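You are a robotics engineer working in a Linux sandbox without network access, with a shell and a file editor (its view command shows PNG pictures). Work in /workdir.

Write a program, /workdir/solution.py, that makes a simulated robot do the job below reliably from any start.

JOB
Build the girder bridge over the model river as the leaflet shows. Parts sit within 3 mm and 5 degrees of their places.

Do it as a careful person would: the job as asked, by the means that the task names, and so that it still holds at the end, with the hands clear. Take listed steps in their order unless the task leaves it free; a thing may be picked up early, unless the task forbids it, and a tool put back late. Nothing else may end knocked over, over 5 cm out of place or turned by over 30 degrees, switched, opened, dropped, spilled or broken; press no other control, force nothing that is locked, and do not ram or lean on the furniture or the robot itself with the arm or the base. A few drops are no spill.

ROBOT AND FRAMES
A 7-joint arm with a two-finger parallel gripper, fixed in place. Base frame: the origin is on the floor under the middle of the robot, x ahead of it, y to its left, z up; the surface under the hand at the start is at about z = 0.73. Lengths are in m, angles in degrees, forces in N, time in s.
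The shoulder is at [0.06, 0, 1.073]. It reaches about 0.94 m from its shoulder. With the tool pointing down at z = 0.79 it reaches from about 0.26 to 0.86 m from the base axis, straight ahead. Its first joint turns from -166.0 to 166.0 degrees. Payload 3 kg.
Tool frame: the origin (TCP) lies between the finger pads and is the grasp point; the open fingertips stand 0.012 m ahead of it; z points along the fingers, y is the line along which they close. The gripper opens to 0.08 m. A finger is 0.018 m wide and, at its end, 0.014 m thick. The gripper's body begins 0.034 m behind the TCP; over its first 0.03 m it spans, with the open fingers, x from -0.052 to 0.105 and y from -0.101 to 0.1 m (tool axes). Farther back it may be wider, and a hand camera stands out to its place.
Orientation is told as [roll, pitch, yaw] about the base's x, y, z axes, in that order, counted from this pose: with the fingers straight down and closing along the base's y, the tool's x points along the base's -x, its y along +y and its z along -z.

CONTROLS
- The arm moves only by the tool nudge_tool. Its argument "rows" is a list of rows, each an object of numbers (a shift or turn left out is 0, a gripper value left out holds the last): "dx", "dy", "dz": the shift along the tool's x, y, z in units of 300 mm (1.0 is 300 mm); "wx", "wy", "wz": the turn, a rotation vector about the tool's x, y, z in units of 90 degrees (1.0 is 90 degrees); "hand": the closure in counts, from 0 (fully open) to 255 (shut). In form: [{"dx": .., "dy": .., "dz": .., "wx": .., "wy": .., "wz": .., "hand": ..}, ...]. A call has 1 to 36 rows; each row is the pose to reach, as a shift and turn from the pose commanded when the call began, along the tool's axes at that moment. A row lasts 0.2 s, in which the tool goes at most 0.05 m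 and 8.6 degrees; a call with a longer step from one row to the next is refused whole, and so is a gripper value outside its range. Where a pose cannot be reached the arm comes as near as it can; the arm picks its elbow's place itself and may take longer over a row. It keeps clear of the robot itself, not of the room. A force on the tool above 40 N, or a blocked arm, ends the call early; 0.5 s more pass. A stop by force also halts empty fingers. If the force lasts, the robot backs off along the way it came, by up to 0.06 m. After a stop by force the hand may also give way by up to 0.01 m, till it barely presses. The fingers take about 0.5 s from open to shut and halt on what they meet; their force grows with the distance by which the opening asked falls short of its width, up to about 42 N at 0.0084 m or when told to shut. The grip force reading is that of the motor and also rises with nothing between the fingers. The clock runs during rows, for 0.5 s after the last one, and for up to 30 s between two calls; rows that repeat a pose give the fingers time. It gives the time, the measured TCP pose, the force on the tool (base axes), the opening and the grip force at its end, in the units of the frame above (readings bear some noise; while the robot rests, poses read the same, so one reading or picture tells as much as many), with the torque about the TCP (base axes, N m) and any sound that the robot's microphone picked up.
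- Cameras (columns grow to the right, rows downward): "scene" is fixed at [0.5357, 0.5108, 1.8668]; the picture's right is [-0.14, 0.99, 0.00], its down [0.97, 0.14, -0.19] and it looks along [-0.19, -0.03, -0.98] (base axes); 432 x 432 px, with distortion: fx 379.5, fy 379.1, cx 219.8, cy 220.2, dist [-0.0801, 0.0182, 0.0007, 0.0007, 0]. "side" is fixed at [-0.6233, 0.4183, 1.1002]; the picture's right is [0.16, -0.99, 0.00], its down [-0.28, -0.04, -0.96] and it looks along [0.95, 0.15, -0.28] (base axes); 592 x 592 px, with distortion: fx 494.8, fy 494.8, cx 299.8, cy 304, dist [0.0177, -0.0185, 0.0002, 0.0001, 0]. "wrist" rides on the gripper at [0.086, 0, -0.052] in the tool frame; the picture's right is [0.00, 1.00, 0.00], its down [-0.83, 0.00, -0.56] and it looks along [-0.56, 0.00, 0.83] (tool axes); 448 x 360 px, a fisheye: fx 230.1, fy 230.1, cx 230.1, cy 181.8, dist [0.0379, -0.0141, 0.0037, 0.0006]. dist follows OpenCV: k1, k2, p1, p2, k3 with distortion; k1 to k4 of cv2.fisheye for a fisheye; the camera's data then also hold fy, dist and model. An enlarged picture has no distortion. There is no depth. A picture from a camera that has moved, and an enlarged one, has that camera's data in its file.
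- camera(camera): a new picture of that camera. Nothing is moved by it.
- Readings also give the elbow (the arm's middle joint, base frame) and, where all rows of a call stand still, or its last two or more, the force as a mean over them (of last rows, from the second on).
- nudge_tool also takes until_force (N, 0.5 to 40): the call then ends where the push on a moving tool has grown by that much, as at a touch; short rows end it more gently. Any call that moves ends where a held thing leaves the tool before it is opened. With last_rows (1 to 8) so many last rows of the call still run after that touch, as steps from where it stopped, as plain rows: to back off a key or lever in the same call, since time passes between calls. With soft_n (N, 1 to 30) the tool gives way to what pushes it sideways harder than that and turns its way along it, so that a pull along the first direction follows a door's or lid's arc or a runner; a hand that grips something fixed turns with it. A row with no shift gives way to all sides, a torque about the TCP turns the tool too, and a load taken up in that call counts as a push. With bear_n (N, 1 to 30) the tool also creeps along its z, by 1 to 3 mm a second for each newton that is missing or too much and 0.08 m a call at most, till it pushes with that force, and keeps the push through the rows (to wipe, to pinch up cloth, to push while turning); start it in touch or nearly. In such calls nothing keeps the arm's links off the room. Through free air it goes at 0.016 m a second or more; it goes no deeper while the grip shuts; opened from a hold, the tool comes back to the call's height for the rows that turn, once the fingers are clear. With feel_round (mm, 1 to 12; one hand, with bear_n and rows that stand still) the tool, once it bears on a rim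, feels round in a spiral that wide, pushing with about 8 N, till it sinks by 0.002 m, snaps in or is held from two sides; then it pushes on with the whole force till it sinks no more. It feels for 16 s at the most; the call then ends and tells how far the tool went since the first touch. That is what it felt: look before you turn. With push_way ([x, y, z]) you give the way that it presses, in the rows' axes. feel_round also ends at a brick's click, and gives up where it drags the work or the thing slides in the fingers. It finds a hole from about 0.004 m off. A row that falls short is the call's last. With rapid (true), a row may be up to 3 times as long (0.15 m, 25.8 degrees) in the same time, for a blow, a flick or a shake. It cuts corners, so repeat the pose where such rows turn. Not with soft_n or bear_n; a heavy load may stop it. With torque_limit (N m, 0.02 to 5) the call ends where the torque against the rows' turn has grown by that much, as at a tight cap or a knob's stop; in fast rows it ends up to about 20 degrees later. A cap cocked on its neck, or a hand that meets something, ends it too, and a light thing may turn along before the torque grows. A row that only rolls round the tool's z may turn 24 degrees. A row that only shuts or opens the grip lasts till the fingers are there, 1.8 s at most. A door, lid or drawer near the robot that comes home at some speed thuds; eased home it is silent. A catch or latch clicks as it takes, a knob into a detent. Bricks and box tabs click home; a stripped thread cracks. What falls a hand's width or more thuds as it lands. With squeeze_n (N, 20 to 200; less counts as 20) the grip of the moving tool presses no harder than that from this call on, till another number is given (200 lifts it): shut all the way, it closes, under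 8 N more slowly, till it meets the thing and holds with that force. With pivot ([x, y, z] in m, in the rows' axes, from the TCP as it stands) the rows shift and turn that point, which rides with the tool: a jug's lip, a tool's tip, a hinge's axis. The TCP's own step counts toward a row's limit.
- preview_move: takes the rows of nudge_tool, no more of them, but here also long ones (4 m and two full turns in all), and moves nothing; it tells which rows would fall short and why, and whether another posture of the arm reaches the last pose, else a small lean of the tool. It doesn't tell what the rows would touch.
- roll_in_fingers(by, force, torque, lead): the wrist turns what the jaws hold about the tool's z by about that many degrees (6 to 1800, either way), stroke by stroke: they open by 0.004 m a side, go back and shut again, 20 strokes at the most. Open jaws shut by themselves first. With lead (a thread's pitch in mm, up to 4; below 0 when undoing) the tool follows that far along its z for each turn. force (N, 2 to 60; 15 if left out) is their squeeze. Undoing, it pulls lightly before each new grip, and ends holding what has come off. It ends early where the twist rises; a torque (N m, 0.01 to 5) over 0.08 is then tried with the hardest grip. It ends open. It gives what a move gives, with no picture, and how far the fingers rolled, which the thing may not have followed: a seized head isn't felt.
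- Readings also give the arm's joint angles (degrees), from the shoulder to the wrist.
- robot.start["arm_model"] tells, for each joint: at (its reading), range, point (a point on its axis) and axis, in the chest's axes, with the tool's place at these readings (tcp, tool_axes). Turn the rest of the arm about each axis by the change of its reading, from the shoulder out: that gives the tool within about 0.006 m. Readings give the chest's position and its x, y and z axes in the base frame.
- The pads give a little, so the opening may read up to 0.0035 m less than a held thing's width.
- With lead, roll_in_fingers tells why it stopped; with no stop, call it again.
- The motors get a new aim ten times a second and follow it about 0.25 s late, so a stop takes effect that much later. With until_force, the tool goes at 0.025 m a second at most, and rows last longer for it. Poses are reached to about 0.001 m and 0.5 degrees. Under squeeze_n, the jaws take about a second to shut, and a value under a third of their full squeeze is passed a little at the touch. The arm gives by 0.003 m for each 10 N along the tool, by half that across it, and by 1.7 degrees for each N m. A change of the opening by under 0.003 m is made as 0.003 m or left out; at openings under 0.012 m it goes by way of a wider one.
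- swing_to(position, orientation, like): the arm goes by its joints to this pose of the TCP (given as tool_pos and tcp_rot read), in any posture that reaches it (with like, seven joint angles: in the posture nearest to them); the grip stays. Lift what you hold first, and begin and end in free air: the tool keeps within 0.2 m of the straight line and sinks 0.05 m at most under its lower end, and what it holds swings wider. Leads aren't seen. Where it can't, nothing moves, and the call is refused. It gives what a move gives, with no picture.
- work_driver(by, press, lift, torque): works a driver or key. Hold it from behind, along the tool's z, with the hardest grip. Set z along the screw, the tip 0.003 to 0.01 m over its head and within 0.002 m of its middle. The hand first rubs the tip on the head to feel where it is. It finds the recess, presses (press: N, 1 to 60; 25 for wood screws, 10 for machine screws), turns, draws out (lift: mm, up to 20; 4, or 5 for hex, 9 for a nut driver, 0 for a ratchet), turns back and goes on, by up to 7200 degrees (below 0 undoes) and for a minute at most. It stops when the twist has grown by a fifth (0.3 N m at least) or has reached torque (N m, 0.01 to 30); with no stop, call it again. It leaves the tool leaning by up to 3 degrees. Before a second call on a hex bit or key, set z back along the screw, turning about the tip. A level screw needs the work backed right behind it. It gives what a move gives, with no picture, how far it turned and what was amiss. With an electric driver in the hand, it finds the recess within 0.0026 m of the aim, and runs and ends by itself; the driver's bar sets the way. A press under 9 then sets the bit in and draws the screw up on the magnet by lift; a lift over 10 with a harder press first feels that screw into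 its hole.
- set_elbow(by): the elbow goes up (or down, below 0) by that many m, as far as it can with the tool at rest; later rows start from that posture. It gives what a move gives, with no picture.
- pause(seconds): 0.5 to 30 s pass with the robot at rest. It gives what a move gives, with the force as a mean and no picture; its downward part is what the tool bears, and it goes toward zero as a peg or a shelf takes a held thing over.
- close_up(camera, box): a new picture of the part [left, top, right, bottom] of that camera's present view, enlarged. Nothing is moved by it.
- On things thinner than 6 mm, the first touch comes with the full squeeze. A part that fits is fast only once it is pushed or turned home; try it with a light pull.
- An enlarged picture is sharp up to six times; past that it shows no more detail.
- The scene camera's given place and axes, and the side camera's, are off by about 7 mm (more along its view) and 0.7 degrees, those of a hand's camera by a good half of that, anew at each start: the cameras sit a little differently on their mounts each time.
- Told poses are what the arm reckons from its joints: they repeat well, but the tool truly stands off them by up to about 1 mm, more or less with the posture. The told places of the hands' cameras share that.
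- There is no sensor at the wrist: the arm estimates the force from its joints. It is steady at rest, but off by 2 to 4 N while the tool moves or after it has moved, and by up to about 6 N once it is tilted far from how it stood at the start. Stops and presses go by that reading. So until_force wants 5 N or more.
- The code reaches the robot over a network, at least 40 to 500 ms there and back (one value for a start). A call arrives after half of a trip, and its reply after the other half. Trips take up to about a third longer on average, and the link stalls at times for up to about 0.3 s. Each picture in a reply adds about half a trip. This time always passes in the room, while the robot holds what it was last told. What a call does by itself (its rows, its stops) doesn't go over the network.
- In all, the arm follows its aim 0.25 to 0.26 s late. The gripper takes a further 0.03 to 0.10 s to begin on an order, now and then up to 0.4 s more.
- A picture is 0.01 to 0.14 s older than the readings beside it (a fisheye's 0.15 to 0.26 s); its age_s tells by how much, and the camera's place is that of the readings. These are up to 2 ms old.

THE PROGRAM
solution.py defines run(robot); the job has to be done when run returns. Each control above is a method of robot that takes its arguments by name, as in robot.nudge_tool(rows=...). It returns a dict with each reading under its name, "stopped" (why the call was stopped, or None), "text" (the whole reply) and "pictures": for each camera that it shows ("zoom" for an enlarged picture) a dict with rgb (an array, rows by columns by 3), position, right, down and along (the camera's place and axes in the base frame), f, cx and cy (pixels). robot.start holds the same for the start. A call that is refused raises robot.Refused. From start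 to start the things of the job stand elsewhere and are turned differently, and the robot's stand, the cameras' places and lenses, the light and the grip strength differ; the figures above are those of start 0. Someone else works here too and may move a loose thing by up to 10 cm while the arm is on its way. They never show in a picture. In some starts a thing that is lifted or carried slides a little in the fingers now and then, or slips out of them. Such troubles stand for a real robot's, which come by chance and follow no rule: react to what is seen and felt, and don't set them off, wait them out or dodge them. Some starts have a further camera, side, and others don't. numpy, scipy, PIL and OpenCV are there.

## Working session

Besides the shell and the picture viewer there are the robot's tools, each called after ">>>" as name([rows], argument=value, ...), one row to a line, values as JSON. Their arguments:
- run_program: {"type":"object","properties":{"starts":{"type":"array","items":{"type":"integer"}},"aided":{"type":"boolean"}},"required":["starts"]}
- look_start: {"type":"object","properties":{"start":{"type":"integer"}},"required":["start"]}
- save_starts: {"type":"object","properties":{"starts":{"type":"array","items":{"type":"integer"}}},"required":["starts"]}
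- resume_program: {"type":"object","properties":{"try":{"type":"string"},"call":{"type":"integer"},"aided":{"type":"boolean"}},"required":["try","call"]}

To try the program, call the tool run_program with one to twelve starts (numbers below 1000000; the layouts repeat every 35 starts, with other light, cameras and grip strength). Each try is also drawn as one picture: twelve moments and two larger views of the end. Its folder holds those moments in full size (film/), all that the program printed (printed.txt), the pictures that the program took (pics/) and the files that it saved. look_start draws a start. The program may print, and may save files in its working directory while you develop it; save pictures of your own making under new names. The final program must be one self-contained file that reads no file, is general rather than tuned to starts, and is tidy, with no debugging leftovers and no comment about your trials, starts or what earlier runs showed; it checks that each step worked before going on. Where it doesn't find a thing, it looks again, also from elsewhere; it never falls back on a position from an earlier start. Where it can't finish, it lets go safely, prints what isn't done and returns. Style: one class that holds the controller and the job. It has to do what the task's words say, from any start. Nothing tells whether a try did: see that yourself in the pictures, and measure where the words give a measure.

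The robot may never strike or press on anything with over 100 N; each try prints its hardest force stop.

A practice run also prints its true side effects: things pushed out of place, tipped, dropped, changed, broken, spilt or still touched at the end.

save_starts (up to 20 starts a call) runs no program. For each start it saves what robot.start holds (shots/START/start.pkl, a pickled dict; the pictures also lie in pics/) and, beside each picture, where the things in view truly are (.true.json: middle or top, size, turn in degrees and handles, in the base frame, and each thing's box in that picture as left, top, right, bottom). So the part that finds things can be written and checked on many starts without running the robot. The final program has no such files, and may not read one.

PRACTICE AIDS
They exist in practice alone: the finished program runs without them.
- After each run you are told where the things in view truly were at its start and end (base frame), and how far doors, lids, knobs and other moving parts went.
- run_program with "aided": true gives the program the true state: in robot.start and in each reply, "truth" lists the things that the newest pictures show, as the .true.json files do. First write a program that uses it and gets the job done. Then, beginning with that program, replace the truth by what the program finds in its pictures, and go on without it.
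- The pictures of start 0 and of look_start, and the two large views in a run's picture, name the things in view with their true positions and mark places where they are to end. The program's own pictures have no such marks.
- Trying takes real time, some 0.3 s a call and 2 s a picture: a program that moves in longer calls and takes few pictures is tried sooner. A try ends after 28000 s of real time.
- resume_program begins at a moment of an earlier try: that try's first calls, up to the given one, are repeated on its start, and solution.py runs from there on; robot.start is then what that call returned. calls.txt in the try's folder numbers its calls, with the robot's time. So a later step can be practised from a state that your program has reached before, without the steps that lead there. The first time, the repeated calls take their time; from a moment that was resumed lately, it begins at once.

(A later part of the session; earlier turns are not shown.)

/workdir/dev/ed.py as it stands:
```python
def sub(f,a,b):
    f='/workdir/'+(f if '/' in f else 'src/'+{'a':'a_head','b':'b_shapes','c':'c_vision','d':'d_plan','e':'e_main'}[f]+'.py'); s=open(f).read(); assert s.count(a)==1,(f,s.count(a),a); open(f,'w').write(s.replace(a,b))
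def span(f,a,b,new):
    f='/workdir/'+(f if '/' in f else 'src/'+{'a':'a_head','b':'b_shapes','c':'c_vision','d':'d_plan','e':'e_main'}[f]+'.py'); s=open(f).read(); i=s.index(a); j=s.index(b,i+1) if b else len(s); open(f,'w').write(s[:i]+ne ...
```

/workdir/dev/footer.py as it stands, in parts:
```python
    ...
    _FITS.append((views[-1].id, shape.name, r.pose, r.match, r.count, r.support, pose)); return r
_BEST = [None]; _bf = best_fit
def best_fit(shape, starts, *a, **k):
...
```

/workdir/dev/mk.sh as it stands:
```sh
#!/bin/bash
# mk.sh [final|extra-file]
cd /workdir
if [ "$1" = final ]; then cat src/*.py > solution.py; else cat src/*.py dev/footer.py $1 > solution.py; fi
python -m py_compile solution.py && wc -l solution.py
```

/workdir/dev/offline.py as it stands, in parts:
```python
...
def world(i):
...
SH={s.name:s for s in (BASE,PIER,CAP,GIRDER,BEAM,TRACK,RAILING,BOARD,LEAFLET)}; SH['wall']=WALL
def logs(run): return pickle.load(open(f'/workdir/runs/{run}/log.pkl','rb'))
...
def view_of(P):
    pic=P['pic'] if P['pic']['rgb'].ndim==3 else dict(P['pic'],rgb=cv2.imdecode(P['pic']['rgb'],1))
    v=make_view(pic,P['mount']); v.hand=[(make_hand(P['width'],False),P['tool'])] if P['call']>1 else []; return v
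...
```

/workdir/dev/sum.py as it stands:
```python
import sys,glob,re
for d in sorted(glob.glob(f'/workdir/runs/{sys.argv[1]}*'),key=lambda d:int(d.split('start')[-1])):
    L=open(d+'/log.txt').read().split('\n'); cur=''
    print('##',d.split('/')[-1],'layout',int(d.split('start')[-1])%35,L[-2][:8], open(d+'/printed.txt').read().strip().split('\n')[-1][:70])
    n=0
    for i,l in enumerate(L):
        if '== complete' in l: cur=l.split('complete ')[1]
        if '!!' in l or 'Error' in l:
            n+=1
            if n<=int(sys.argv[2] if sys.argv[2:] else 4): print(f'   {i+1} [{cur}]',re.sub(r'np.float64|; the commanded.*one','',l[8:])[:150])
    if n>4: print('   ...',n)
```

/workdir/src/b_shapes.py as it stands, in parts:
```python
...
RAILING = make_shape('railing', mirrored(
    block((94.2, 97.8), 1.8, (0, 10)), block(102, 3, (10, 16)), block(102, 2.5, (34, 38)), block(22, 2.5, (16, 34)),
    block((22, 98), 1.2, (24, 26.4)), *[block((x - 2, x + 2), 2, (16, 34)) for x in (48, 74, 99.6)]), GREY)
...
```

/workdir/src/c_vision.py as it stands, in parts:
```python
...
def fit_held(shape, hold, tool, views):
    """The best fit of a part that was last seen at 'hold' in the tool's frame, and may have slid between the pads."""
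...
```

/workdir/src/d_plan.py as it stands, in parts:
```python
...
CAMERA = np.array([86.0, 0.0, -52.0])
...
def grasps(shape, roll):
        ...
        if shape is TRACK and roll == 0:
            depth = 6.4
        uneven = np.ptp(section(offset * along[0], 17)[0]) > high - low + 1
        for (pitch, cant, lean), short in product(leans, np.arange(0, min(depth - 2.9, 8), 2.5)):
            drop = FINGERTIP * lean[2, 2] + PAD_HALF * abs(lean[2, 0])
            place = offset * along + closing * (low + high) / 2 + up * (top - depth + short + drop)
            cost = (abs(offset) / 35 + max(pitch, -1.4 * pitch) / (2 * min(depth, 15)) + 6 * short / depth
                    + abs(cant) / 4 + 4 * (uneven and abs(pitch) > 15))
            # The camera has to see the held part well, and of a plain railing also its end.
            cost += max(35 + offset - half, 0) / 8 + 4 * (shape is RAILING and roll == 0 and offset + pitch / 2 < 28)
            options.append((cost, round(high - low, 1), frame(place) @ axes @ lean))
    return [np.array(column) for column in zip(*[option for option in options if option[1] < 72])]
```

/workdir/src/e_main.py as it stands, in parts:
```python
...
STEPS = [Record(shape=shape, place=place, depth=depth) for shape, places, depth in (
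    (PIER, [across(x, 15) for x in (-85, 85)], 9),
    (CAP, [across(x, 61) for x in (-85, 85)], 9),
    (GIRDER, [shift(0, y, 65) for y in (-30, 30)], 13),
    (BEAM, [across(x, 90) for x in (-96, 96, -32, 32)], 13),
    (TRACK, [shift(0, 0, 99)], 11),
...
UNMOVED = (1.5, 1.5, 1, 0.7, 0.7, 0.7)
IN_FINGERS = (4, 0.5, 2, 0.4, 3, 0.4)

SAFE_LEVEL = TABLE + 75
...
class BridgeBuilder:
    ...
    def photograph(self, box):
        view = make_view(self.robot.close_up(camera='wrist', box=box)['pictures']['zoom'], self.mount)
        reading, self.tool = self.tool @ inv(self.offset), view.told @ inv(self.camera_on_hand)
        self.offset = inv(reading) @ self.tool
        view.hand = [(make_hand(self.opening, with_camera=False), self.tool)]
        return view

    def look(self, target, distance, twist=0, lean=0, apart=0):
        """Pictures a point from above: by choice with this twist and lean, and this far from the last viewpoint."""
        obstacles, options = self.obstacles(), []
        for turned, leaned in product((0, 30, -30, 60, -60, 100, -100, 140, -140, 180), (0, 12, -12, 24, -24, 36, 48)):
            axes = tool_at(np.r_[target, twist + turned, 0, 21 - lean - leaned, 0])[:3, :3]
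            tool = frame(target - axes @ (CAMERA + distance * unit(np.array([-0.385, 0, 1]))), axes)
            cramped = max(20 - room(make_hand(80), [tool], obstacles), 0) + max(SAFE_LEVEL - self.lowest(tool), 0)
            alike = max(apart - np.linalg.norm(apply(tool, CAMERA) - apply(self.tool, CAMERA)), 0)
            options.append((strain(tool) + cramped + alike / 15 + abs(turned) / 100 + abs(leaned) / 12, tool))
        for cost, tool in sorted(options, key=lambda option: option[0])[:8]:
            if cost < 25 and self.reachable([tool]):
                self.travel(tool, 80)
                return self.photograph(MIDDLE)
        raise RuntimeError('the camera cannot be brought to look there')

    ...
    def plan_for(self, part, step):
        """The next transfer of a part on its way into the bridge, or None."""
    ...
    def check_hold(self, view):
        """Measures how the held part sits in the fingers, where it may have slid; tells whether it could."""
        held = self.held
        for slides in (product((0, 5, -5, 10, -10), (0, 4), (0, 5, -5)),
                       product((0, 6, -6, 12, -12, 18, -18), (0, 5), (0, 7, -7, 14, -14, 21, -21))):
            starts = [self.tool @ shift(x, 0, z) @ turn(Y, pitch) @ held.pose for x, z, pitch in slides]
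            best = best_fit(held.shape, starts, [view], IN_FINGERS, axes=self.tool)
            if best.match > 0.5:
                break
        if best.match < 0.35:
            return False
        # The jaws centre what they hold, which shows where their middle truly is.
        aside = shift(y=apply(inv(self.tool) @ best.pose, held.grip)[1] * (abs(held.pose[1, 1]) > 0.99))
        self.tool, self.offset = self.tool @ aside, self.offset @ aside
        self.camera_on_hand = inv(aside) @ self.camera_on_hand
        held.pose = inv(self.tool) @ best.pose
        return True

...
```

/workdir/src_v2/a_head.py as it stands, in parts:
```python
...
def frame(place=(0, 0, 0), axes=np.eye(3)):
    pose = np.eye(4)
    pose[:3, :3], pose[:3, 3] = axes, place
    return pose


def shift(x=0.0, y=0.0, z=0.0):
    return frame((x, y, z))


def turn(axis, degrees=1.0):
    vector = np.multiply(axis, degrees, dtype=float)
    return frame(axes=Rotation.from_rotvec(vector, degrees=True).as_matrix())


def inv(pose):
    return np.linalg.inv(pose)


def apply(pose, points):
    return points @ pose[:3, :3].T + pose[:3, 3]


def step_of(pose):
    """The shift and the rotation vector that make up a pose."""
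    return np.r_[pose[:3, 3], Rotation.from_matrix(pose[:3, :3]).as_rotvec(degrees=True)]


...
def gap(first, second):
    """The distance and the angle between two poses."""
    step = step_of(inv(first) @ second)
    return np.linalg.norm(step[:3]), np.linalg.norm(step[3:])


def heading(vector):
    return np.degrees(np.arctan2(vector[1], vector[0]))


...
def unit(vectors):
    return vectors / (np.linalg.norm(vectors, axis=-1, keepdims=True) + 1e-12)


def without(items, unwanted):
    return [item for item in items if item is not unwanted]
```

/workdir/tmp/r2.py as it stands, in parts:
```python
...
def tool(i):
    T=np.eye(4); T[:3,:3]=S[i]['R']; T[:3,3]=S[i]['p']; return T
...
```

```bash
cd /workdir && cat > tmp/h6.py <<'E'
import sys; sys.path.insert(0,'/workdir/dev')
from offline import *
SL=[(0,0,0),(0,4.5,0),(0,0,6),(0,0,-6),(3,2,0),(-4,3,-3)]
for run in sys.argv[1:]:
    P,_=logs(run); seen=set()
    for i,p in enumerate(P):
        st=p.get('state')
        if not st or not st['held']: continue
        key=(st['held'][0],len(st['built']))
        if key in seen or len(st['built']) in (1,3,7,8): continue
        seen.add(key); sh=SH[key[0]]; v=view_of(p); tool=st['tool']; hold=st['held'][1]; out=[]; t0=time.time()
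        for x,z,pt in SL:
            r=fit_held(sh,inv(shift(x,0,z)@turn(Y,pt))@hold,tool,[v]); e=step_of(inv(tool@hold)@r.pose)
            out.append(f'{e[0]:4.1f}{e[2]:5.1f}{e[4]:5.1f} {r.match:.2f}|')
        print(run[-3:],i,key[0][:4],*out,f'{(time.time()-t0)/6:.1f}s',flush=True)
E
export OMP_NUM_THREADS=1; time (python tmp/h6.py 015_start108 015_start112 > tmp/o0 & python tmp/h6.py 015_start114 015_start119 > tmp/o1; wait); cat tmp/o0 tmp/o1
```

```text
108 13 pier  0.1 -0.6  0.3 0.68|  0.1 -0.6  0.3 0.68|  0.1 -0.6  0.3 0.68|  0.1 -0.6  0.3 0.68|  0.1 -0.6  0.3 0.68|  0.1 -0.6  0.3 0.68| 0.3s
108 27 cap -0.1  0.0  0.1 0.72| -0.1  0.0  0.1 0.72| -0.1  0.0  0.1 0.72| -0.1  0.0  0.1 0.72| -0.1  0.0  0.1 0.72| -0.0  0.0  0.1 0.72| 0.7s
108 40 gird -0.0 -0.0  0.0 0.68| -0.0 -0.0  0.0 0.68| -0.0 -0.0  0.0 0.68| -0.0 -0.0  0.0 0.68| -0.0 -0.0  0.0 0.68| -0.0 -0.0  0.0 0.68| 0.4s
108 46 gird -0.1 -0.1  0.0 0.61| -0.0 -0.0  0.0 0.61| -0.1 -0.1  0.0 0.61| -0.1 -0.1  0.0 0.61| -0.1 -0.1  0.1 0.61| -0.1 -0.1  0.0 0.61| 0.4s
108 52 cros  0.1 -0.1 -0.0 0.71|  0.1 -0.1 -0.0 0.71|  0.1 -0.1 -0.0 0.71|  0.1 -0.1 -0.0 0.71|  0.2 -0.1 -0.0 0.71|  0.1 -0.1 -0.0 0.71| 0.4s
108 72 cros  0.3  0.0  0.1 0.71|  0.3  0.0  0.1 0.71|  0.3  0.0  0.1 0.71|  0.4  0.0  0.0 0.71|  0.4  0.1  0.1 0.71|  0.4  0.0  0.0 0.71| 0.3s
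108 106 trac  0.7 -0.1  0.2 0.62|  0.7 -0.1  0.2 0.62|  0.7 -0.1  0.2 0.62|  0.7 -0.1  0.2 0.62|  0.7 -0.1  0.2 0.62|  0.7 -0.1  0.2 0.62| 1.3s
108 112 rail  2.9 -0.1 -2.2 0.77| -0.0  2.0  0.6 0.75| -3.3  8.1 12.7 0.81|  2.7 -1.0 -2.3 0.77|  2.9 -0.1 -2.2 0.77|  2.8 -0.6 -2.3 0.77| 0.4s
108 122 rail  0.2  1.4  0.1 0.79|  0.2  1.4  0.2 0.79|  0.2  1.4  0.1 0.79|  3.3 -2.3 -3.1 0.79|  0.3  1.2  0.1 0.80|  0.2  1.0  0.1 0.80| 0.4s
112 13 pier  0.4 -0.3 -0.1 0.67|  0.4 -0.2 -0.1 0.67|  0.4 -0.3 -0.1 0.67|  0.3 -0.2 -0.1 0.67|  0.4 -0.3 -0.1 0.67|  0.1 -0.1 -0.0 0.67| 0.4s
112 27 cap  0.0  0.0 -0.1 0.72| -0.1  0.1  0.0 0.72|  0.0  0.0 -0.1 0.72| -0.0  0.0  0.0 0.72|  0.2 -0.1 -0.1 0.72| -0.1  0.1  0.0 0.72| 0.8s
112 39 gird  0.2 -0.7 -0.5 0.67|  0.2 -0.7 -0.4 0.67|  0.2 -0.7 -0.5 0.67|  0.2 -0.7 -0.5 0.67|  0.2 -0.7 -0.5 0.67|  0.2 -0.7 -0.5 0.67| 0.4s
112 45 gird -0.0  0.0  0.0 0.68| -0.0  0.0  0.0 0.68| -0.0  0.0  0.0 0.68| -0.0  0.0  0.0 0.68| -0.0  0.0  0.0 0.69| -0.0  0.0  0.0 0.68| 0.3s
112 51 cros  0.0  0.0 -0.0 0.76|  0.1  0.0 -0.0 0.76|  0.0  0.0 -0.0 0.76|  0.0  0.0 -0.0 0.76|  0.0  0.0 -0.0 0.76|  0.0  0.0 -0.0 0.76| 0.4s
112 69 cros  0.2 -0.1 -0.1 0.80|  0.2 -0.1 -0.1 0.80|  0.2 -0.1 -0.1 0.80|  0.2 -0.1 -0.1 0.80|  0.3 -0.2 -0.1 0.80| -0.1  0.1  0.0 0.80| 0.4s
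112 75 trac  0.1 -0.0 -0.1 0.68|  0.1 -0.0 -0.1 0.68|  0.1 -0.0 -0.1 0.68|  0.1 -0.0 -0.1 0.68|  0.1  0.0 -0.1 0.68|  0.1  0.0 -0.1 0.68| 1.4s
112 82 rail -3.0 -0.7  2.6 0.64| -3.0 -0.4  2.5 0.64|  1.9 11.3-11.5 0.76| -3.0 -0.7  2.6 0.64|  1.9 11.1-11.5 0.76| -6.4 -0.7  1.7 0.65| 0.3s
112 88 rail  3.2  0.1 -2.4 0.61| -1.6 11.7 11.5 0.76| -1.8 12.1 12.0 0.78|  3.2 -0.1 -2.5 0.61| -2.1  9.4 11.5 0.73|  5.9  7.8  6.8 0.74| 0.3s
114 13 pier  0.3 -0.2 -0.1 0.58|  0.3 -0.1 -0.1 0.58|  0.3 -0.2 -0.1 0.58|  0.3 -0.2 -0.1 0.58|  0.3 -0.2 -0.1 0.58|  0.3 -0.1 -0.1 0.58| 0.3s
114 33 cap  0.0  0.0 -0.0 0.66| -0.2  0.1  0.1 0.66|  0.0  0.0 -0.0 0.66|  0.0 -0.0 -0.0 0.66| -0.2  0.1  0.1 0.67| -0.4  0.3  0.2 0.67| 0.8s
114 54 gird -0.0 -0.0 -0.0 0.52|  0.0 -0.1 -0.1 0.52|  0.0 -0.1 -0.1 0.52|  0.0 -0.1 -0.1 0.52|  0.0 -0.1 -0.1 0.52|  0.0 -0.1 -0.1 0.52| 0.4s
114 60 gird  0.3  0.0 -0.1 0.62|  0.3  0.0 -0.1 0.61|  0.3  0.0 -0.1 0.62|  0.3  0.0 -0.1 0.62|  0.3  0.0 -0.1 0.61|  0.3  0.0 -0.1 0.61| 0.3s
114 66 cros  0.0  0.0  0.0 0.61|  0.0 -0.0 -0.1 0.60|  0.0  0.0  0.0 0.61|  0.0  0.0  0.0 0.61| -0.2  0.2  0.2 0.60| -0.1  0.0 -0.0 0.61| 0.3s
114 84 cros -0.0  0.0  0.0 0.64| -0.0  0.0  0.0 0.64| -0.0  0.0  0.0 0.64| -0.0  0.0  0.0 0.64| -0.1  0.1  0.1 0.64| -0.0  0.0  0.0 0.64| 0.3s
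114 92 trac -0.1  0.3 -0.0 0.57| -0.1  0.3 -0.1 0.57| -0.1  0.3 -0.0 0.57| -0.1  0.3 -0.0 0.57| -0.1  0.3 -0.0 0.57| -0.2  0.2  0.2 0.57| 1.4s
114 99 rail  0.2  2.0  0.4 0.65|  0.2  1.9  0.4 0.65| -2.9  8.9 12.8 0.70|  0.2  1.3  0.2 0.64|  0.2  2.3  0.5 0.65|  0.2  2.4  0.5 0.65| 0.3s
114 105 rail  0.2  2.0  0.4 0.68|  0.3  2.3  0.5 0.67| -1.8 12.7 12.4 0.76|  1.3 -0.6 -2.3 0.67|  0.2  1.5  0.2 0.67|  6.4  6.5  6.7 0.76| 0.3s
119 13 pier  0.2  0.1 -0.2 0.72|  0.2  0.0 -0.2 0.70|  0.2  0.1 -0.2 0.72|  0.2  0.1 -0.2 0.72|  0.2  0.1 -0.2 0.72|  0.1  0.1 -0.2 0.72| 0.3s
119 27 cap  0.0  0.0 -0.0 0.69|  0.0  0.0 -0.0 0.69|  0.0  0.0 -0.0 0.69|  0.0  0.0 -0.0 0.69|  0.0  0.0 -0.0 0.69|  0.0  0.0 -0.0 0.69| 0.8s
119 39 gird -0.0 -0.0  0.0 0.71| -0.0 -0.0  0.0 0.71| -0.0 -0.0  0.0 0.71| -0.0 -0.0  0.0 0.71| -0.0 -0.0  0.0 0.71| -0.0 -0.0  0.1 0.71| 0.4s
119 45 gird  0.0 -0.0  0.0 0.70|  0.0 -0.0  0.0 0.70|  0.0 -0.0  0.0 0.70|  0.0 -0.0  0.0 0.70| -0.0 -0.0  0.0 0.70|  0.0 -0.0  0.0 0.70| 0.3s
119 51 cros -0.0  0.1  0.1 0.71| -0.0  0.1  0.1 0.71| -0.0  0.1  0.1 0.71| -0.0  0.1  0.1 0.71| -0.0  0.1  0.1 0.71| -0.0  0.1  0.2 0.71| 0.4s
119 69 cros  0.1 -0.0 -0.1 0.73|  0.1 -0.0 -0.1 0.73|  0.1 -0.0 -0.1 0.73|  0.1 -0.0 -0.1 0.73|  0.1 -0.0 -0.1 0.73|  0.1 -0.0 -0.1 0.73| 0.3s
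119 75 trac -0.0  0.2 -0.1 0.61| -0.0  0.2 -0.1 0.61| -0.0  0.2 -0.1 0.61| -0.0  0.2 -0.1 0.61| -0.0  0.2 -0.0 0.60| -0.0  0.2 -0.1 0.61| 1.2s
119 82 rail -0.3  0.2  0.3 0.71|  3.2 -1.5 -2.7 0.73| -0.3  0.2  0.3 0.71|  3.2 -1.5 -2.7 0.72|  3.1 -1.5 -2.6 0.73|  3.2 -1.5 -2.7 0.73| 0.4s
real	0m55.158s
user	1m46.359s
sys	0m0.154s
```

```bash
cd /workdir && for f in runs/01[2345]*/log.txt; do r=$(basename $(dirname $f)); grep -n "slipped\|left the tool" $f | grep '!!' | while read l; do n=${l%%:*}; c=$(head -$n $f | grep '== complete' | tail -1 | cut -c20-); p=$(head -$n $f | grep -n 'plan ' | tail -1 | cut -d: -f1); k=$(sed -n "$p,${n}p" $f | grep -c nudge); echo "$r [$c] nudges since plan: $k  $(sed -n "$((n-1))p" $f | cut -c9-75)"; done; done; ls runs | grep -c '^01[2345]'
```

```text
012_start1 [ cap 2] nudges since plan: 5    #60 nudge 5 [] t=95.0 [142.1 591.6 803.6] [-0.4, 0.6, -136.0] e [
013_start0 [ cross beam 6] nudges since plan: 6    #165 nudge 17 [] t=340.8 [345.4 227.6 878.6] [0.4, -10.1, 42.2] e
014_start101 [ pier 0] nudges since plan: 6    #35 nudge 16 [] t=57.4 [532.3 373.7 812.4] [-0.5, 0.1, 44.2] e [6
014_start91 [ cross beam 7] nudges since plan: 6    #206 nudge 11 [] t=342.0 [257.3 613.4 830.3] [-1.6, 0.4, 63.2] e 
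015_start108 [ railing 12] nudges since plan: 7    #416 nudge 15 [] t=705.1 [261.3 692 810.8] [-0.2, 0.4, 131.6] e [
015_start109 [ track 10] nudges since plan: 8    #492 nudge 14 [] t=851.7 [612.8 256.6 817] [0.0, 0.3, 126.8] e [1
30
```

```bash
cd /workdir && cat > tmp/e1.py <<'E'
import sys; sys.path.insert(0,'/workdir/dev')
from ed import *
span('e','''        held = self.held
        for slides in''','''        if best.match < 0.35:''','''        held, views = self.held, [view]
        if held.shape is RAILING:
            views.append(self.magnify(apply(self.tool @ held.pose, RAILING_END * np.sign(held.pose[0, :3] * X + Z))))
        best = fit_held(held.shape, held.pose, self.tool, views)
''')
sub('e',"IN_FINGERS = (4, 0.5, 2, 0.4, 3, 0.4)\n","")
sub('e','''    def look(self, target,''','''    def magnify(self, point):
        """A much enlarged picture of a point, from where the hand is."""
        lens, ray = self.robot.start['pictures']['wrist'], unit(apply(inv(self.tool @ self.camera_on_hand), point))
        pixel = (lens['cx'], lens['cy']) + lens['f'] * np.arccos(ray[2]) * unit(ray[:2])
        middle = np.clip(pixel, 65, np.subtract(lens['rgb'].shape[1::-1], 65)).astype(int)
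        return self.photograph([*(middle - 65).tolist(), *(middle + 65).tolist()])

    def look(self, target,''')
sub('e','''            views.append(self.magnify(apply(self.tool @ held.pose, RAILING_END * np.sign(held.pose[0, :3] * X + Z))))
''','''            near_end = RAILING.middle + X * RAILING.high * np.sign(held.pose[0, 0])
            views.append(self.magnify(apply(self.tool @ held.pose, near_end)))
''')
span('d','''            # The camera has to see the held part well''','''    return [np.array(column)''','''            # The camera has to see the held part well, and of a plain railing also the face of its end.
            pose = frame(place) @ axes @ lean
            cost += max(35 + offset - half, 0) / 8
            if shape is RAILING and roll == 0:
                eye = abs(apply(pose, CAMERA)) - shape.high
                cost += max(27 - heading(eye[[2, 0]]), 0) / 3
            options.append((cost, round(high - low, 1), pose))
''')
E
python tmp/e1.py; sed -i "s/^_BEST = \[None\]; _bf = best_fit/_BEST = [None]; _bf = best_fit; _fh = fit_held\ndef fit_held(shape, hold, tool, views):\n    r = _fh(shape, hold, tool, views); _BEST[0] = (0, shape.name, r.pose, r.match, r.count, r.support, tool @ hold); return r/" dev/footer.py
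cat > tmp/p1.py <<'E'
import sys; sys.path.insert(0,'/workdir/dev')
from offline import *
for i in map(int,sys.argv[1:]):
    b=world(i); b.built=STEPS[:11]; b.loose=[p for p in b.loose if p.shape is RAILING]; out=[]
    for step in STEPS[11:]:
        part=max(b.loose,key=lambda part: part.pose[2, 2] - gap(part.pose, b.base @ step.place)[0] / 2000)
        plan=b.plan_for(part,step); b.tool=plan.goal@plan.grasp; b.loose=without(b.loose,part); b.built.append(step)
        eye=abs(apply(plan.grasp,CAMERA))-RAILING.high
        out.append(f'{"" if plan.step else "S"}{plan.cost:.1f} off{plan.grasp[0,3]*np.sign(plan.grasp[0,0]):.0f} p{np.degrees(np.arccos(-b.tool[2,2]))*np.sign(b.tool[2,0]):.0f} a{heading(eye[[2,0]]):.0f}')
    print(i,out,flush=True)
E
python tmp/p1.py $(seq 0 34)
```

```text
0 ['1.7 off42 p0 a31', '1.5 off28 p-10 a34']
1 ['1.6 off42 p0 a31', '1.6 off42 p0 a31']
2 ['1.4 off42 p0 a31', '1.5 off42 p0 a31']
3 ['1.5 off42 p0 a31', '1.5 off42 p0 a31']
4 ['1.7 off42 p0 a31', '1.3 off42 p0 a31']
5 ['1.7 off42 p0 a31', '1.5 off42 p0 a31']
6 ['1.6 off42 p0 a31', '1.6 off42 p0 a31']
7 ['1.6 off42 pnan a31', '1.4 off42 pnan a31']
8 ['1.5 off42 p0 a31', '1.5 off42 p0 a31']
9 ['1.6 off42 p0 a31', '1.4 off42 p0 a31']
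10 ['1.5 off42 p0 a31', '1.3 off42 p0 a31']
11 ['1.4 off42 p0 a31', '1.3 off42 p0 a31']
12 ['1.5 off42 p0 a31', '1.5 off42 p0 a31']
13 ['1.4 off42 pnan a31', '1.5 off42 pnan a31']
14 ['1.7 off42 p0 a31', '1.4 off28 p-10 a34']
15 ['1.7 off42 p0 a31', '1.5 off42 p0 a31']
16 ['1.5 off42 pnan a31', '1.4 off42 pnan a31']
17 ['1.4 off42 p0 a31', '1.3 off42 p0 a31']
18 ['1.5 off42 p0 a31', '1.6 off42 p0 a31']
19 ['1.6 off42 p0 a31', '1.3 off42 p0 a31']
20 ['1.5 off42 p0 a31', '1.3 off42 p0 a31']
21 ['1.6 off42 p0 a31', '1.3 off28 p-10 a34']
22 ['1.4 off42 p0 a31', '1.6 off42 p0 a31']
23 ['1.7 off42 p0 a31', '1.5 off42 p0 a31']
24 ['1.4 off42 p0 a31', '1.4 off42 p0 a31']
25 ['1.7 off42 p0 a31', '1.5 off42 p0 a31']
26 ['1.6 off42 p0 a31', '1.5 off42 p0 a31']
27 ['1.6 off42 p0 a31', '1.5 off42 p0 a31']
28 ['1.5 off42 pnan a31', '1.5 off42 pnan a31']
29 ['1.4 off42 p0 a31', '1.3 off42 p0 a31']
30 ['1.7 off42 p0 a31', '1.4 off42 p0 a31']
31 ['1.5 off42 p0 a31', '1.3 off42 p0 a31']
32 ['1.6 off42 p0 a31', '1.4 off42 p0 a31']
33 ['1.6 off42 p0 a31', '1.7 off42 p0 a31']
34 ['1.4 off42 p0 a31', '1.6 off42 p0 a31']/workdir/tmp/p1.py:9: RuntimeWarning: invalid value encountered in arccos
  out.append(f'{"" if plan.step else "S"}{plan.cost:.1f} off{plan.grasp[0,3]*np.sign(plan.grasp[0,0]):.0f} p{np.degrees(np.arccos(-b.tool[2,2]))*np.sign(b.tool[2,0]):.0f} a{heading(eye[[2,0]]):.0f}')
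```

```bash
cd /workdir && python - <<'E'
import sys; sys.path.insert(0,'/workdir/dev')
from ed import *
sub('d','''cost += max(27 - heading(eye[[2, 0]]), 0) / 3''','''cost += max(27 - heading(eye[[2, 0]]), 0) / 3 + abs(pitch) / 20''')
E
dev/mk.sh; cp -r src src_v3
```

```text
1457 solution.py
```

>>> run_program(starts=[143,136,140,124,126,131,132], aided=true)

```text
start 143: the program ran to its end; ended at 227 s after 153 calls; force stops 0; side effects: gb bed b is still touched; picture: runs/017_start143/film.png
truly, at the start (base frame, m): river base middle [0.427, 0.447, 0.742], turned -103.0 degrees; stone pier middle [0.142, 0.646, 0.765], turned -140.0 degrees; pier cap middle [0.119, 0.512, 0.745], turned -109.0 degrees; plate girder middle [0.259, 0.764, 0.757], turned -44.0 degrees; cross beam middle [0.276, 0.621, 0.748], turned -142.0 degrees; cross beam middle [0.206, 0.565, 0.748], turned 6.0 degrees; bridge railing middle [0.23, 0.734, 0.758], turned -44.0 degrees; stone pier middle [0.785, 0.079, 0.757], turned 143.0 degrees; pier cap middle [0.553, 0.086, 0.746], turned -38.0 degrees; plate girder middle [0.728, 0.297, 0.757], turned -45.0 degrees; cross beam middle [0.599, 0.179, 0.748], turned 35.0 degrees; cross beam middle [0.476, 0.24, 0.736], turned 135.0 degrees; bridge railing middle [0.699, 0.267, 0.758], turned -45.0 degrees; track deck middle [0.653, 0.221, 0.747], turned -45.0 degrees; bridge parts board middle [0.178, 0.681, 0.743], turned -44.0 degrees
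truly, at the end (base frame, m): river base middle [0.427, 0.447, 0.742], turned -103.0 degrees; stone pier middle [0.446, 0.529, 0.773], turned -103.0 degrees; pier cap middle [0.446, 0.529, 0.8], turned -103.0 degrees; plate girder middle [0.259, 0.764, 0.757], turned -44.0 degrees; cross beam middle [0.276, 0.621, 0.748], turned -142.0 degrees; cross beam middle [0.206, 0.565, 0.748], turned 6.0 degrees; bridge railing middle [0.23, 0.734, 0.758], turned -44.0 degrees; stone pier middle [0.408, 0.364, 0.773], turned -103.0 degrees; pier cap middle [0.174, 0.501, 0.853], turned 36.0 degrees; plate girder middle [0.728, 0.297, 0.757], turned -45.0 degrees; cross beam middle [0.599, 0.179, 0.748], turned 35.0 degrees; cross beam middle [0.476, 0.24, 0.736], turned 135.0 degrees; bridge railing middle [0.699, 0.267, 0.758], turned -45.0 degrees; track deck middle [0.653, 0.221, 0.747], turned -45.0 degrees; bridge parts board middle [0.178, 0.681, 0.743], turned -44.0 degrees
Trouble: the arm fell short of its aim.
Trouble: the arm fell short of its aim.
Trouble: the arm fell short of its aim.
Trouble: the arm fell short of its aim.
Trouble: the arm fell short of its aim.
Trouble: the arm fell short of its aim.
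Trouble: the arm fell short of its aim.
Trouble: the arm fell short of its aim.
Trouble: the arm fell short of its aim.
Trouble: the arm fell short of its aim.
Trouble: the arm fell short of its aim.
Trouble: the arm fell short of its aim.
Trouble: the arm fell short of its aim.
Trouble: the arm fell short of its aim.
Trouble: the arm fell short of its aim.
Stopped: the arm fell short of its aim.
Not built in: cap, girder, girder, cross beam, cross beam, cross beam, cross beam, track, railing, railing

start 136: the program ran to its end; ended at 928 s after 642 calls; force stops 0; side effects: none; picture: runs/017_start136/film.png
truly, at the start (base frame, m): river base middle [0.466, 0.444, 0.742], turned -43.0 degrees; stone pier middle [0.145, 0.569, 0.765], turned 18.0 degrees; pier cap middle [0.281, 0.574, 0.746], turned 83.0 degrees; plate girder middle [0.3, 0.753, 0.757], turned -41.0 degrees; cross beam middle [0.208, 0.489, 0.748], turned -27.0 degrees; cross beam middle [0.14, 0.786, 0.736], turned 132.0 degrees; bridge railing middle [0.273, 0.721, 0.758], turned -41.0 degrees; stone pier middle [0.653, 0.036, 0.765], turned 57.0 degrees; pier cap middle [0.593, 0.11, 0.746], turned -47.0 degrees; plate girder middle [0.73, 0.277, 0.757], turned -47.0 degrees; cross beam middle [0.493, 0.147, 0.748], turned 39.0 degrees; cross beam middle [0.513, 0.222, 0.748], turned -162.0 degrees; bridge railing middle [0.7, 0.249, 0.758], turned -47.0 degrees; track deck middle [0.652, 0.204, 0.747], turned -47.0 degrees; bridge deck board middle [0.645, 0.198, 0.743], turned -47.0 degrees
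truly, at the end (base frame, m): river base middle [0.466, 0.444, 0.742], turned -43.0 degrees; stone pier middle [0.404, 0.502, 0.773], turned -43.0 degrees; pier cap middle [0.404, 0.502, 0.8], turned -43.0 degrees; plate girder middle [0.445, 0.422, 0.815], turned -43.0 degrees; cross beam middle [0.397, 0.509, 0.831], turned -44.0 degrees; cross beam middle [0.158, 0.59, 0.79], turned -43.0 degrees; bridge railing middle [0.274, 0.723, 0.758], turned -42.0 degrees; stone pier middle [0.528, 0.385, 0.773], turned 137.0 degrees; pier cap middle [0.528, 0.385, 0.8], turned -43.0 degrees; plate girder middle [0.487, 0.465, 0.815], turned -43.0 degrees; cross beam middle [0.489, 0.421, 0.831], turned 137.0 degrees; cross beam middle [0.536, 0.377, 0.831], turned 137.0 degrees; bridge railing middle [0.7, 0.249, 0.758], turned -47.0 degrees; track deck middle [0.652, 0.205, 0.747], turned -47.0 degrees; bridge parts board middle [0.224, 0.668, 0.743], turned -42.0 degrees
Trouble: the pier does not go home.
Trouble: the cap does not go home.
Trouble: the arm fell short of its aim.
Trouble: the arm fell short of its aim.
Trouble: the arm fell short of its aim.
Trouble: the arm fell short of its aim.
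Trouble: the arm fell short of its aim.
Trouble: the arm fell short of its aim.
Trouble: the cross beam does not go home.
Trouble: the cross beam does not go home.
Trouble: the fingers met something beside the cross beam.
Trouble: the camera cannot be brought to look there.
Trouble: the camera cannot be brought to look there.
Trouble: the camera cannot be brought to look there.
Trouble: the camera cannot be brought to look there.
Not built in: cross beam, track, railing, railing

start 140: the program ran to its end; ended at 204 s after 228 calls; force stops 0; side effects: none; picture: runs/017_start140/film.png
truly, at the start (base frame, m): river base middle [0.358, 0.445, 0.742], turned 37.0 degrees; stone pier middle [0.019, 0.767, 0.765], turned -54.0 degrees; pier cap middle [0.136, 0.681, 0.746], turned -162.0 degrees; plate girder middle [0.126, 0.832, 0.757], turned -40.0 degrees; cross beam middle [-0.055, 0.657, 0.748], turned -64.0 degrees; cross beam middle [0.06, 0.56, 0.748], turned -31.0 degrees; bridge railing middle [0.099, 0.8, 0.758], turned -40.0 degrees; stone pier middle [0.594, 0.088, 0.746], turned 146.0 degrees; pier cap middle [0.487, 0.171, 0.746], turned -44.0 degrees; plate girder middle [0.615, 0.345, 0.757], turned -44.0 degrees; cross beam middle [0.442, 0.215, 0.748], turned -44.0 degrees; cross beam middle [0.365, 0.215, 0.748], turned -60.0 degrees; bridge railing middle [0.586, 0.315, 0.758], turned -44.0 degrees; track deck middle [0.54, 0.268, 0.747], turned -44.0 degrees; bridge parts board middle [0.052, 0.743, 0.743], turned -40.0 degrees
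truly, at the end (base frame, m): river base middle [0.358, 0.445, 0.742], turned 37.0 degrees; stone pier middle [0.29, 0.394, 0.774], turned -144.0 degrees; pier cap middle [0.136, 0.681, 0.746], turned -162.0 degrees; plate girder middle [0.126, 0.832, 0.757], turned -40.0 degrees; cross beam middle [-0.055, 0.657, 0.748], turned -64.0 degrees; cross beam middle [0.06, 0.56, 0.748], turned -31.0 degrees; bridge railing middle [0.099, 0.8, 0.758], turned -40.0 degrees; stone pier middle [0.074, 0.66, 0.778], turned -129.0 degrees; pier cap middle [0.487, 0.171, 0.746], turned -44.0 degrees; plate girder middle [0.615, 0.345, 0.757], turned -44.0 degrees; cross beam middle [0.442, 0.215, 0.748], turned -44.0 degrees; cross beam middle [0.365, 0.215, 0.748], turned -60.0 degrees; bridge railing middle [0.586, 0.315, 0.758], turned -44.0 degrees; track deck middle [0.54, 0.268, 0.747], turned -44.0 degrees; bridge parts board middle [0.052, 0.743, 0.743], turned -40.0 degrees
Trouble: the fingers did not close on the pier.
Trouble: the arm fell short of its aim.
Trouble: the arm fell short of its aim.
Trouble: the arm fell short of its aim.
Trouble: the arm fell short of its aim.
Trouble: the arm fell short of its aim.
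Trouble: the arm fell short of its aim.
Trouble: the arm fell short of its aim.
Trouble: the arm fell short of its aim.
Trouble: the arm fell short of its aim.
Trouble: the arm fell short of its aim.
Trouble: the arm fell short of its aim.
Trouble: the arm fell short of its aim.
Trouble: the arm fell short of its aim.
Trouble: the arm fell short of its aim.
Not built in: pier, cap, cap, girder, girder, cross beam, cross beam, cross beam, cross beam, track, railing, railing

start 124: the program ran to its end; ended at 584 s after 406 calls; force stops 0; side effects: none; picture: runs/017_start124/film.png
truly, at the start (base frame, m): river base middle [0.374, 0.389, 0.742], turned -149.0 degrees; stone pier middle [0.178, 0.469, 0.765], turned -121.0 degrees; pier cap middle [0.063, 0.564, 0.746], turned 50.0 degrees; plate girder middle [0.253, 0.694, 0.757], turned -31.0 degrees; cross beam middle [0.187, 0.579, 0.748], turned 44.0 degrees; cross beam middle [0.063, 0.717, 0.74], turned -52.0 degrees; bridge railing middle [0.231, 0.658, 0.758], turned -31.0 degrees; stone pier middle [0.582, -0.022, 0.762], turned -56.0 degrees; pier cap middle [0.652, 0.04, 0.746], turned -30.0 degrees; plate girder middle [0.734, 0.24, 0.757], turned -30.0 degrees; cross beam middle [0.598, 0.071, 0.748], turned -30.0 degrees; cross beam middle [0.553, 0.097, 0.748], turned -30.0 degrees; bridge railing middle [0.713, 0.204, 0.758], turned -30.0 degrees; track deck middle [0.715, 0.139, 0.744], turned 145.0 degrees; bridge parts board middle [0.193, 0.595, 0.743], turned -31.0 degrees
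truly, at the end (base frame, m): river base middle [0.374, 0.389, 0.742], turned -149.0 degrees; stone pier middle [0.302, 0.345, 0.773], turned -148.0 degrees; pier cap middle [0.302, 0.345, 0.8], turned 32.0 degrees; plate girder middle [0.39, 0.364, 0.815], turned -148.0 degrees; cross beam middle [0.293, 0.339, 0.831], turned 32.0 degrees; cross beam middle [0.402, 0.406, 0.831], turned -148.0 degrees; bridge railing middle [0.352, 0.427, 0.85], turned -149.0 degrees; stone pier middle [0.447, 0.434, 0.773], turned 31.0 degrees; pier cap middle [0.447, 0.434, 0.8], turned 31.0 degrees; plate girder middle [0.359, 0.415, 0.815], turned 32.0 degrees; cross beam middle [0.348, 0.372, 0.831], turned 32.0 degrees; cross beam middle [0.457, 0.439, 0.831], turned 31.0 degrees; bridge railing middle [0.399, 0.351, 0.85], turned 31.0 degrees; track deck middle [0.375, 0.388, 0.838], turned -148.0 degrees; bridge leaflet middle [0.688, 0.617, 0.863], turned -38.0 degrees; bridge parts board middle [0.193, 0.596, 0.743], turned -31.0 degrees
Trouble: the cross beam does not seem to sit right.
Trouble: the fingers did not close on the cross beam.
Trouble: the fingers met something beside the track.
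The bridge is built.

start 126: the program ran to its end; ended at 231 s after 234 calls; force stops 0; side effects: none; picture: runs/017_start126/film.png
truly, at the start (base frame, m): river base middle [0.427, 0.55, 0.742], turned -45.0 degrees; stone pier middle [-0.027, 0.76, 0.763], turned 86.0 degrees; pier cap middle [0.107, 0.771, 0.746], turned 60.0 degrees; plate girder middle [0.227, 0.817, 0.757], turned -44.0 degrees; cross beam middle [0.18, 0.611, 0.748], turned -11.0 degrees; cross beam middle [0.037, 0.651, 0.748], turned 119.0 degrees; bridge railing middle [0.198, 0.787, 0.758], turned -44.0 degrees; stone pier middle [0.641, 0.097, 0.746], turned 150.0 degrees; pier cap middle [0.517, 0.166, 0.746], turned -102.0 degrees; plate girder middle [0.664, 0.379, 0.757], turned -42.0 degrees; cross beam middle [0.494, 0.244, 0.748], turned -42.0 degrees; cross beam middle [0.456, 0.279, 0.748], turned -42.0 degrees; bridge railing middle [0.635, 0.348, 0.758], turned -42.0 degrees; track deck middle [0.592, 0.3, 0.747], turned -42.0 degrees; bridge deck board middle [0.585, 0.294, 0.743], turned -42.0 degrees
truly, at the end (base frame, m): river base middle [0.427, 0.55, 0.742], turned -45.0 degrees; stone pier middle [0.367, 0.611, 0.773], turned -45.0 degrees; pier cap middle [0.107, 0.771, 0.746], turned 60.0 degrees; plate girder middle [0.227, 0.817, 0.757], turned -44.0 degrees; cross beam middle [0.18, 0.611, 0.748], turned -11.0 degrees; cross beam middle [0.037, 0.651, 0.748], turned 119.0 degrees; bridge railing middle [0.198, 0.787, 0.758], turned -44.0 degrees; stone pier middle [0.486, 0.489, 0.776], turned 135.0 degrees; pier cap middle [0.517, 0.166, 0.746], turned -102.0 degrees; plate girder middle [0.664, 0.379, 0.757], turned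 -42.0 degrees; cross beam middle [0.494, 0.244, 0.748], turned -42.0 degrees; cross beam middle [0.456, 0.279, 0.748], turned -42.0 degrees; bridge railing middle [0.635, 0.348, 0.758], turned -42.0 degrees; track deck middle [0.592, 0.3, 0.747], turned -42.0 degrees; bridge deck board middle [0.585, 0.294, 0.743], turned -42.0 degrees; bridge leaflet middle [0.632, 0.689, 0.863], turned -42.0 degrees
Trouble: the pier does not seem to sit right.
Trouble: the camera cannot be brought to look there.
Trouble: the camera cannot be brought to look there.
Trouble: the camera cannot be brought to look there.
Trouble: the camera cannot be brought to look there.
Trouble: the camera cannot be brought to look there.
Trouble: the camera cannot be brought to look there.
Trouble: the camera cannot be brought to look there.
Trouble: the camera cannot be brought to look there.
Trouble: the camera cannot be brought to look there.
Trouble: the camera cannot be brought to look there.
Trouble: the camera cannot be brought to look there.
Trouble: the camera cannot be brought to look there.
Trouble: the camera cannot be brought to look there.
Trouble: the camera cannot be brought to look there.
Not built in: cap, cap, girder, girder, cross beam, cross beam, cross beam, cross beam, track, railing, railing

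start 131: the program ran to its end; ended at 470 s after 321 calls; force stops 0; side effects: none; picture: runs/017_start131/film.png
truly, at the start (base frame, m): river base middle [0.646, 0.052, 0.742], turned -18.0 degrees; stone pier middle [0.519, 0.416, 0.765], turned 142.0 degrees; pier cap middle [0.69, 0.346, 0.746], turned -176.0 degrees; plate girder middle [0.782, 0.339, 0.757], turned -90.0 degrees; cross beam middle [0.593, 0.312, 0.748], turned 63.0 degrees; cross beam middle [0.542, 0.243, 0.748], turned -69.0 degrees; bridge railing middle [0.74, 0.339, 0.758], turned -90.0 degrees; stone pier middle [0.546, -0.342, 0.765], turned 121.0 degrees; pier cap middle [0.549, -0.26, 0.746], turned -100.0 degrees; plate girder middle [0.764, -0.269, 0.757], turned -100.0 degrees; cross beam middle [0.523, -0.178, 0.748], turned 77.0 degrees; cross beam middle [0.515, -0.213, 0.748], turned 82.0 degrees; bridge railing middle [0.723, -0.262, 0.758], turned -100.0 degrees; track deck middle [0.659, -0.25, 0.747], turned -100.0 degrees
truly, at the end (base frame, m): river base middle [0.646, 0.052, 0.742], turned -18.0 degrees; stone pier middle [0.565, 0.079, 0.773], turned 162.0 degrees; pier cap middle [0.727, 0.026, 0.8], turned 162.0 degrees; plate girder middle [0.655, 0.08, 0.815], turned -18.0 degrees; cross beam middle [0.555, 0.081, 0.831], turned -18.0 degrees; cross beam middle [0.738, 0.022, 0.831], turned -18.0 degrees; bridge railing middle [0.66, 0.095, 0.85], turned -18.0 degrees; stone pier middle [0.727, 0.026, 0.773], turned 162.0 degrees; pier cap middle [0.565, 0.078, 0.8], turned -18.0 degrees; plate girder middle [0.637, 0.023, 0.815], turned 162.0 degrees; cross beam middle [0.676, 0.042, 0.831], turned 162.0 degrees; cross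 beam middle [0.615, 0.062, 0.831], turned 162.0 degrees; bridge railing middle [0.633, 0.009, 0.85], turned 162.0 degrees; track deck middle [0.647, 0.052, 0.838], turned -18.0 degrees; bridge leaflet middle [1.004, 0.03, 0.863], turned -89.0 degrees; bridge parts board middle [0.666, 0.339, 0.743], turned -90.0 degrees
The bridge is built.

start 132: the program ran to its end; ended at 537 s after 353 calls; force stops 0; side effects: none; picture: runs/017_start132/film.png
truly, at the start (base frame, m): river base middle [0.28, 0.485, 0.742], turned 43.0 degrees; stone pier middle [0.064, 0.545, 0.765], turned -22.0 degrees; pier cap middle [-0.015, 0.644, 0.746], turned -36.0 degrees; plate girder middle [0.134, 0.8, 0.757], turned -36.0 degrees; cross beam middle [0.144, 0.645, 0.748], turned -65.0 degrees; cross beam middle [0.018, 0.759, 0.748], turned -80.0 degrees; bridge railing middle [0.11, 0.766, 0.758], turned -36.0 degrees; stone pier middle [0.537, 0.057, 0.746], turned -73.0 degrees; pier cap middle [0.435, 0.172, 0.746], turned -33.0 degrees; plate girder middle [0.595, 0.339, 0.757], turned -48.0 degrees; cross beam middle [0.413, 0.221, 0.748], turned -48.0 degrees; cross beam middle [0.378, 0.26, 0.748], turned -48.0 degrees; bridge railing middle [0.564, 0.311, 0.758], turned -48.0 degrees; track deck middle [0.515, 0.267, 0.747], turned -48.0 degrees; bridge parts board middle [0.066, 0.706, 0.743], turned -36.0 degrees
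truly, at the end (base frame, m): river base middle [0.28, 0.485, 0.742], turned 43.0 degrees; stone pier middle [0.344, 0.542, 0.773], turned 42.0 degrees; pier cap middle [0.344, 0.542, 0.8], turned -138.0 degrees; plate girder middle [0.261, 0.508, 0.815], turned -138.0 degrees; cross beam middle [0.353, 0.55, 0.831], turned 42.0 degrees; cross beam middle [0.258, 0.464, 0.831], turned -138.0 degrees; bridge railing middle [0.252, 0.519, 0.85], turned -137.0 degrees; stone pier middle [0.218, 0.427, 0.773], turned -137.0 degrees; pier cap middle [0.218, 0.427, 0.8], turned 42.0 degrees; plate girder middle [0.302, 0.463, 0.815], turned -138.0 degrees; cross beam middle [0.306, 0.507, 0.831], turned 42.0 degrees; cross beam middle [0.211, 0.421, 0.831], turned 42.0 degrees; bridge railing middle [0.312, 0.451, 0.85], turned -138.0 degrees; track deck middle [0.283, 0.486, 0.838], turned 43.0 degrees; bridge leaflet middle [0.568, 0.674, 0.863], turned -42.0 degrees; bridge parts board middle [0.066, 0.706, 0.743], turned -36.0 degrees
The bridge is built.
```

```bash
cd /workdir; python dev/sum.py 017 3; n=$(grep -n '!!' runs/017_start143/log.txt | head -1 | cut -d: -f1); sed -n "$((n-22)),$((n+10))p" runs/017_start143/log.txt | cut -c9-200
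```

```text
## 017_start124 layout 19 [ 1896]  The bridge is built.
   285 [cross beam 7] !! build_in the cross beam does not seem to sit right [0.77, 0.63, 0.75, 0.44, 0.38, 0.4, 0.42, 0.45]
   345 [cross beam 9] !! pick the fingers did not close on the cross beam []
   416 [track 10] !! pick the fingers met something beside the track []
## 017_start126 layout 21 [  790]  Not built in: cap, cap, girder, girder, cross beam, cross beam, cross 
   126 [pier 1] !! build_in the pier does not seem to sit right [0.75, 0.52, 0.75, 0.5, 0.21, 0.24, 0.71, 0.23]
   139 [pier 1] !! rescan the camera cannot be brought to look there []
   152 [pier 1] !! rescan the camera cannot be brought to look there []
   ... 15
## 017_start131 layout 26 [ 1579]  The bridge is built.
## 017_start132 layout 27 [ 1771]  The bridge is built.
## 017_start136 layout 31 [ 3091]  Not built in: cross beam, track, railing, railing
   121 [pier 1] !! build_in the pier does not go home [0.7, 0.7, 0.7, 0.46, 0.49, 0.45, 0.42, 0.42]
   282 [cap 3] !! build_in the cap does not go home [0.7, 0.7, 0.4, 0.37, 0.31, 0.3, 0.25, 0.3]
   544 [cross beam 9] !! go the arm fell short of its aim []
   ... 15
## 017_start140 layout 0 [  715]  Not built in: pier, cap, cap, girder, girder, cross beam, cross beam, 
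   84 [pier 1] !! pick the fingers did not close on the pier []
   113 [pier 1] !! go the arm fell short of its aim []
   123 [pier 1] !! go the arm fell short of its aim []
   ... 15
## 017_start143 layout 3 [  798]  Not built in: cap, girder, girder, cross beam, cross beam, cross beam,
   159 [cap 3] !! go the arm fell short of its aim []
   165 [cap 3] !! go the arm fell short of its aim []
   171 [cap 3] !! go the arm fell short of its aim []
   ... 16
  #100 nudge 5 [] t=159.6 [449.7 527.8 866.9] [-0.1, -1.2, 166.3] e [0 0.1 -0.7 -0.1 0.2 0.3] F [1 1 0] w 57.2 q3 20 
  #101 pic 30 creep [-0.4 -0.2 -0.3 0 0.1 -0.1]
  #102 nudge 8 [] t=162.0 [440.4 488.9 885.6] [-28.2, -1.3, 166.6] e [-0.1 0.2 -0.1 0 0 -0.1] F [0 -2 -3] w 57.2 q3 37 
  #103 set_e 0 ['by'] t=163.3 [440.4 489.1 885.8] [-28.2, -1.4, 166.6] e [0 0 0 0 0 0] F [1 -2 -1] w 57.2 q3 31 
  #104 pic 31 creep [0.4 0.1 0.1 -0.1 0 -0.1]
  sits_right cap True [-1 0 0.4 0.4 0.4 -0.3] [447.1 528.5 792.6][0.4 0.5 -13.7] m=0.68/0.37 n=793
== complete cap 3
  plan 1.15 grasp [14 0 13.5][180 0 0] open 52.0 direct
  #106 nudge 21 [] t=169.0 [489.5 102.7 839.1] [-32.9, -9.3, 52.3] e [1.2 0.4 -1.3 0.1 0 0.3] F [1 -1 -1] w 52.2 q3 5 
  #107 pic 32 creep [0.3 -0.7 -0.2 0.1 -0.1 0]
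  #108 nudge 8 [] t=171.7 [533.8 71.6 821.2] [-5.0, -9.1, 52.8] e [0.9 0.5 -0.8 0 0 0] F [-1 -2 -1] w 52.2 q3 44 
  #109 set_e 0 ['by'] t=172.8 [533.8 71.6 821.6] [-5.0, -9.1, 52.7] e [0 0 0 0 0 0] F [2 -1 0] w 52.2 q3 36 
  #110 pic 33 creep [-0.1 0.4 0.2 0 0 0]
  locate cap True [1.7 0.2 2.7 -3.7 0.5 -0.2] [553.2 84.5 739.1][1.3 9.7 -127.6] m=0.63/0.32 n=808
  #111 nudge 2 [] t=174.4 [537.4 66.7 794.5] [-1.4, -9.7, 52.2] e [0 0.3 -0.1 0.1 0.1 0.1] F [0 0 0] w 52.2 q3 40 
  #112 set_e 0 ['by'] t=175.6 [537.5 66.9 794.2] [-1.5, -9.7, 52.2] e [0 0 0 0 0 0] F [1 2 1] w 52.2 q3 31 
  #113 nudge 5 ['until'] t=178.0 [543.1 72.2 749.7] [-1.4, -9.8, 52.2] e [-0.2 0.2 0.4 0.1 0 0.1] F [-1 -1 -1] w 52.2 q3 31 
  #114 nudge 2 ['squee'] t=179.2 [543 72.1 749.9] [-1.4, -9.8, 52.2] e [-0.1 0.2 0.2 0.1 0 0.1] F [0 0 0] w 37.4 q3 31 
  #115 nudge 4 [] t=180.7 [542.4 71.9 772] [-1.4, -9.7, 52.2] e [0.4 0 0 0.1 0.1 0.1] F [1 -1 -1] w 37.4 q3 38 
  #116 set_e 0 ['by'] t=181.8 [542.7 72.1 772.1] [-1.4, -9.8, 52.2] e [0 0 0 0 0 0] F [0 -1 -1] w 37.4 q3 30 
  #117 nudge 20 [] t=183.7 [518.2 125.7 789.4] [-1.5, -8.2, 73.5] e [147.8 205.1 43.3 7.8 -5 93] F [-1 0 -1] w 37.4 q3 39 
  #118 set_e 0 ['by'] t=184.6 [518.2 125.6 789.3] [-1.5, -8.2, 73.9] e [0 0 0 0 0 0] F [-1 0 0] w 37.4 q3 39 
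!! go the arm fell short of its aim []
== recover 3
  #119 nudge 2 [] t=185.8 [516.7 125.7 803.2] [-1.9, -8.8, 73.5] e [0.4 1.1 1 0.5 -0.6 0.4] F [0 -1 0] w 37.4 q3 41 
== set_down 3
  #120 nudge 24 [] t=188.7 [342.4 329.7 827.3] [-1.0, -5.4, 104.4] e [348.2 33.8 -44 3 -5 31.4] F [0 1 -1] w 37.4 q3 37 
  #121 set_e 0 ['by'] t=189.6 [342.7 329.2 827.1] [-1.0, -5.4, 104.3] e [0 0 0 0 0 0] F [0 1 -1] w 37.4 q3 37 
!! go the arm fell short of its aim []
== recover 3
  #122 nudge 2 [] t=190.7 [341.2 328.6 832.4] [-1.5, -5.2, 104.4] e [1.1 1.5 9.6 0.5 0.2 -0.1] F [-1 -1 -2] w 37.4 q3 38 
== set_down 3
  #123 nudge 16 [] t=192.6 [284.6 395.8 811.4] [-2.0, -4.6, 114.3] e [261 29.7 -19.1 3.1 -3.7 21.1] F [0 -2 -1] w 37.4 q3 31 
```

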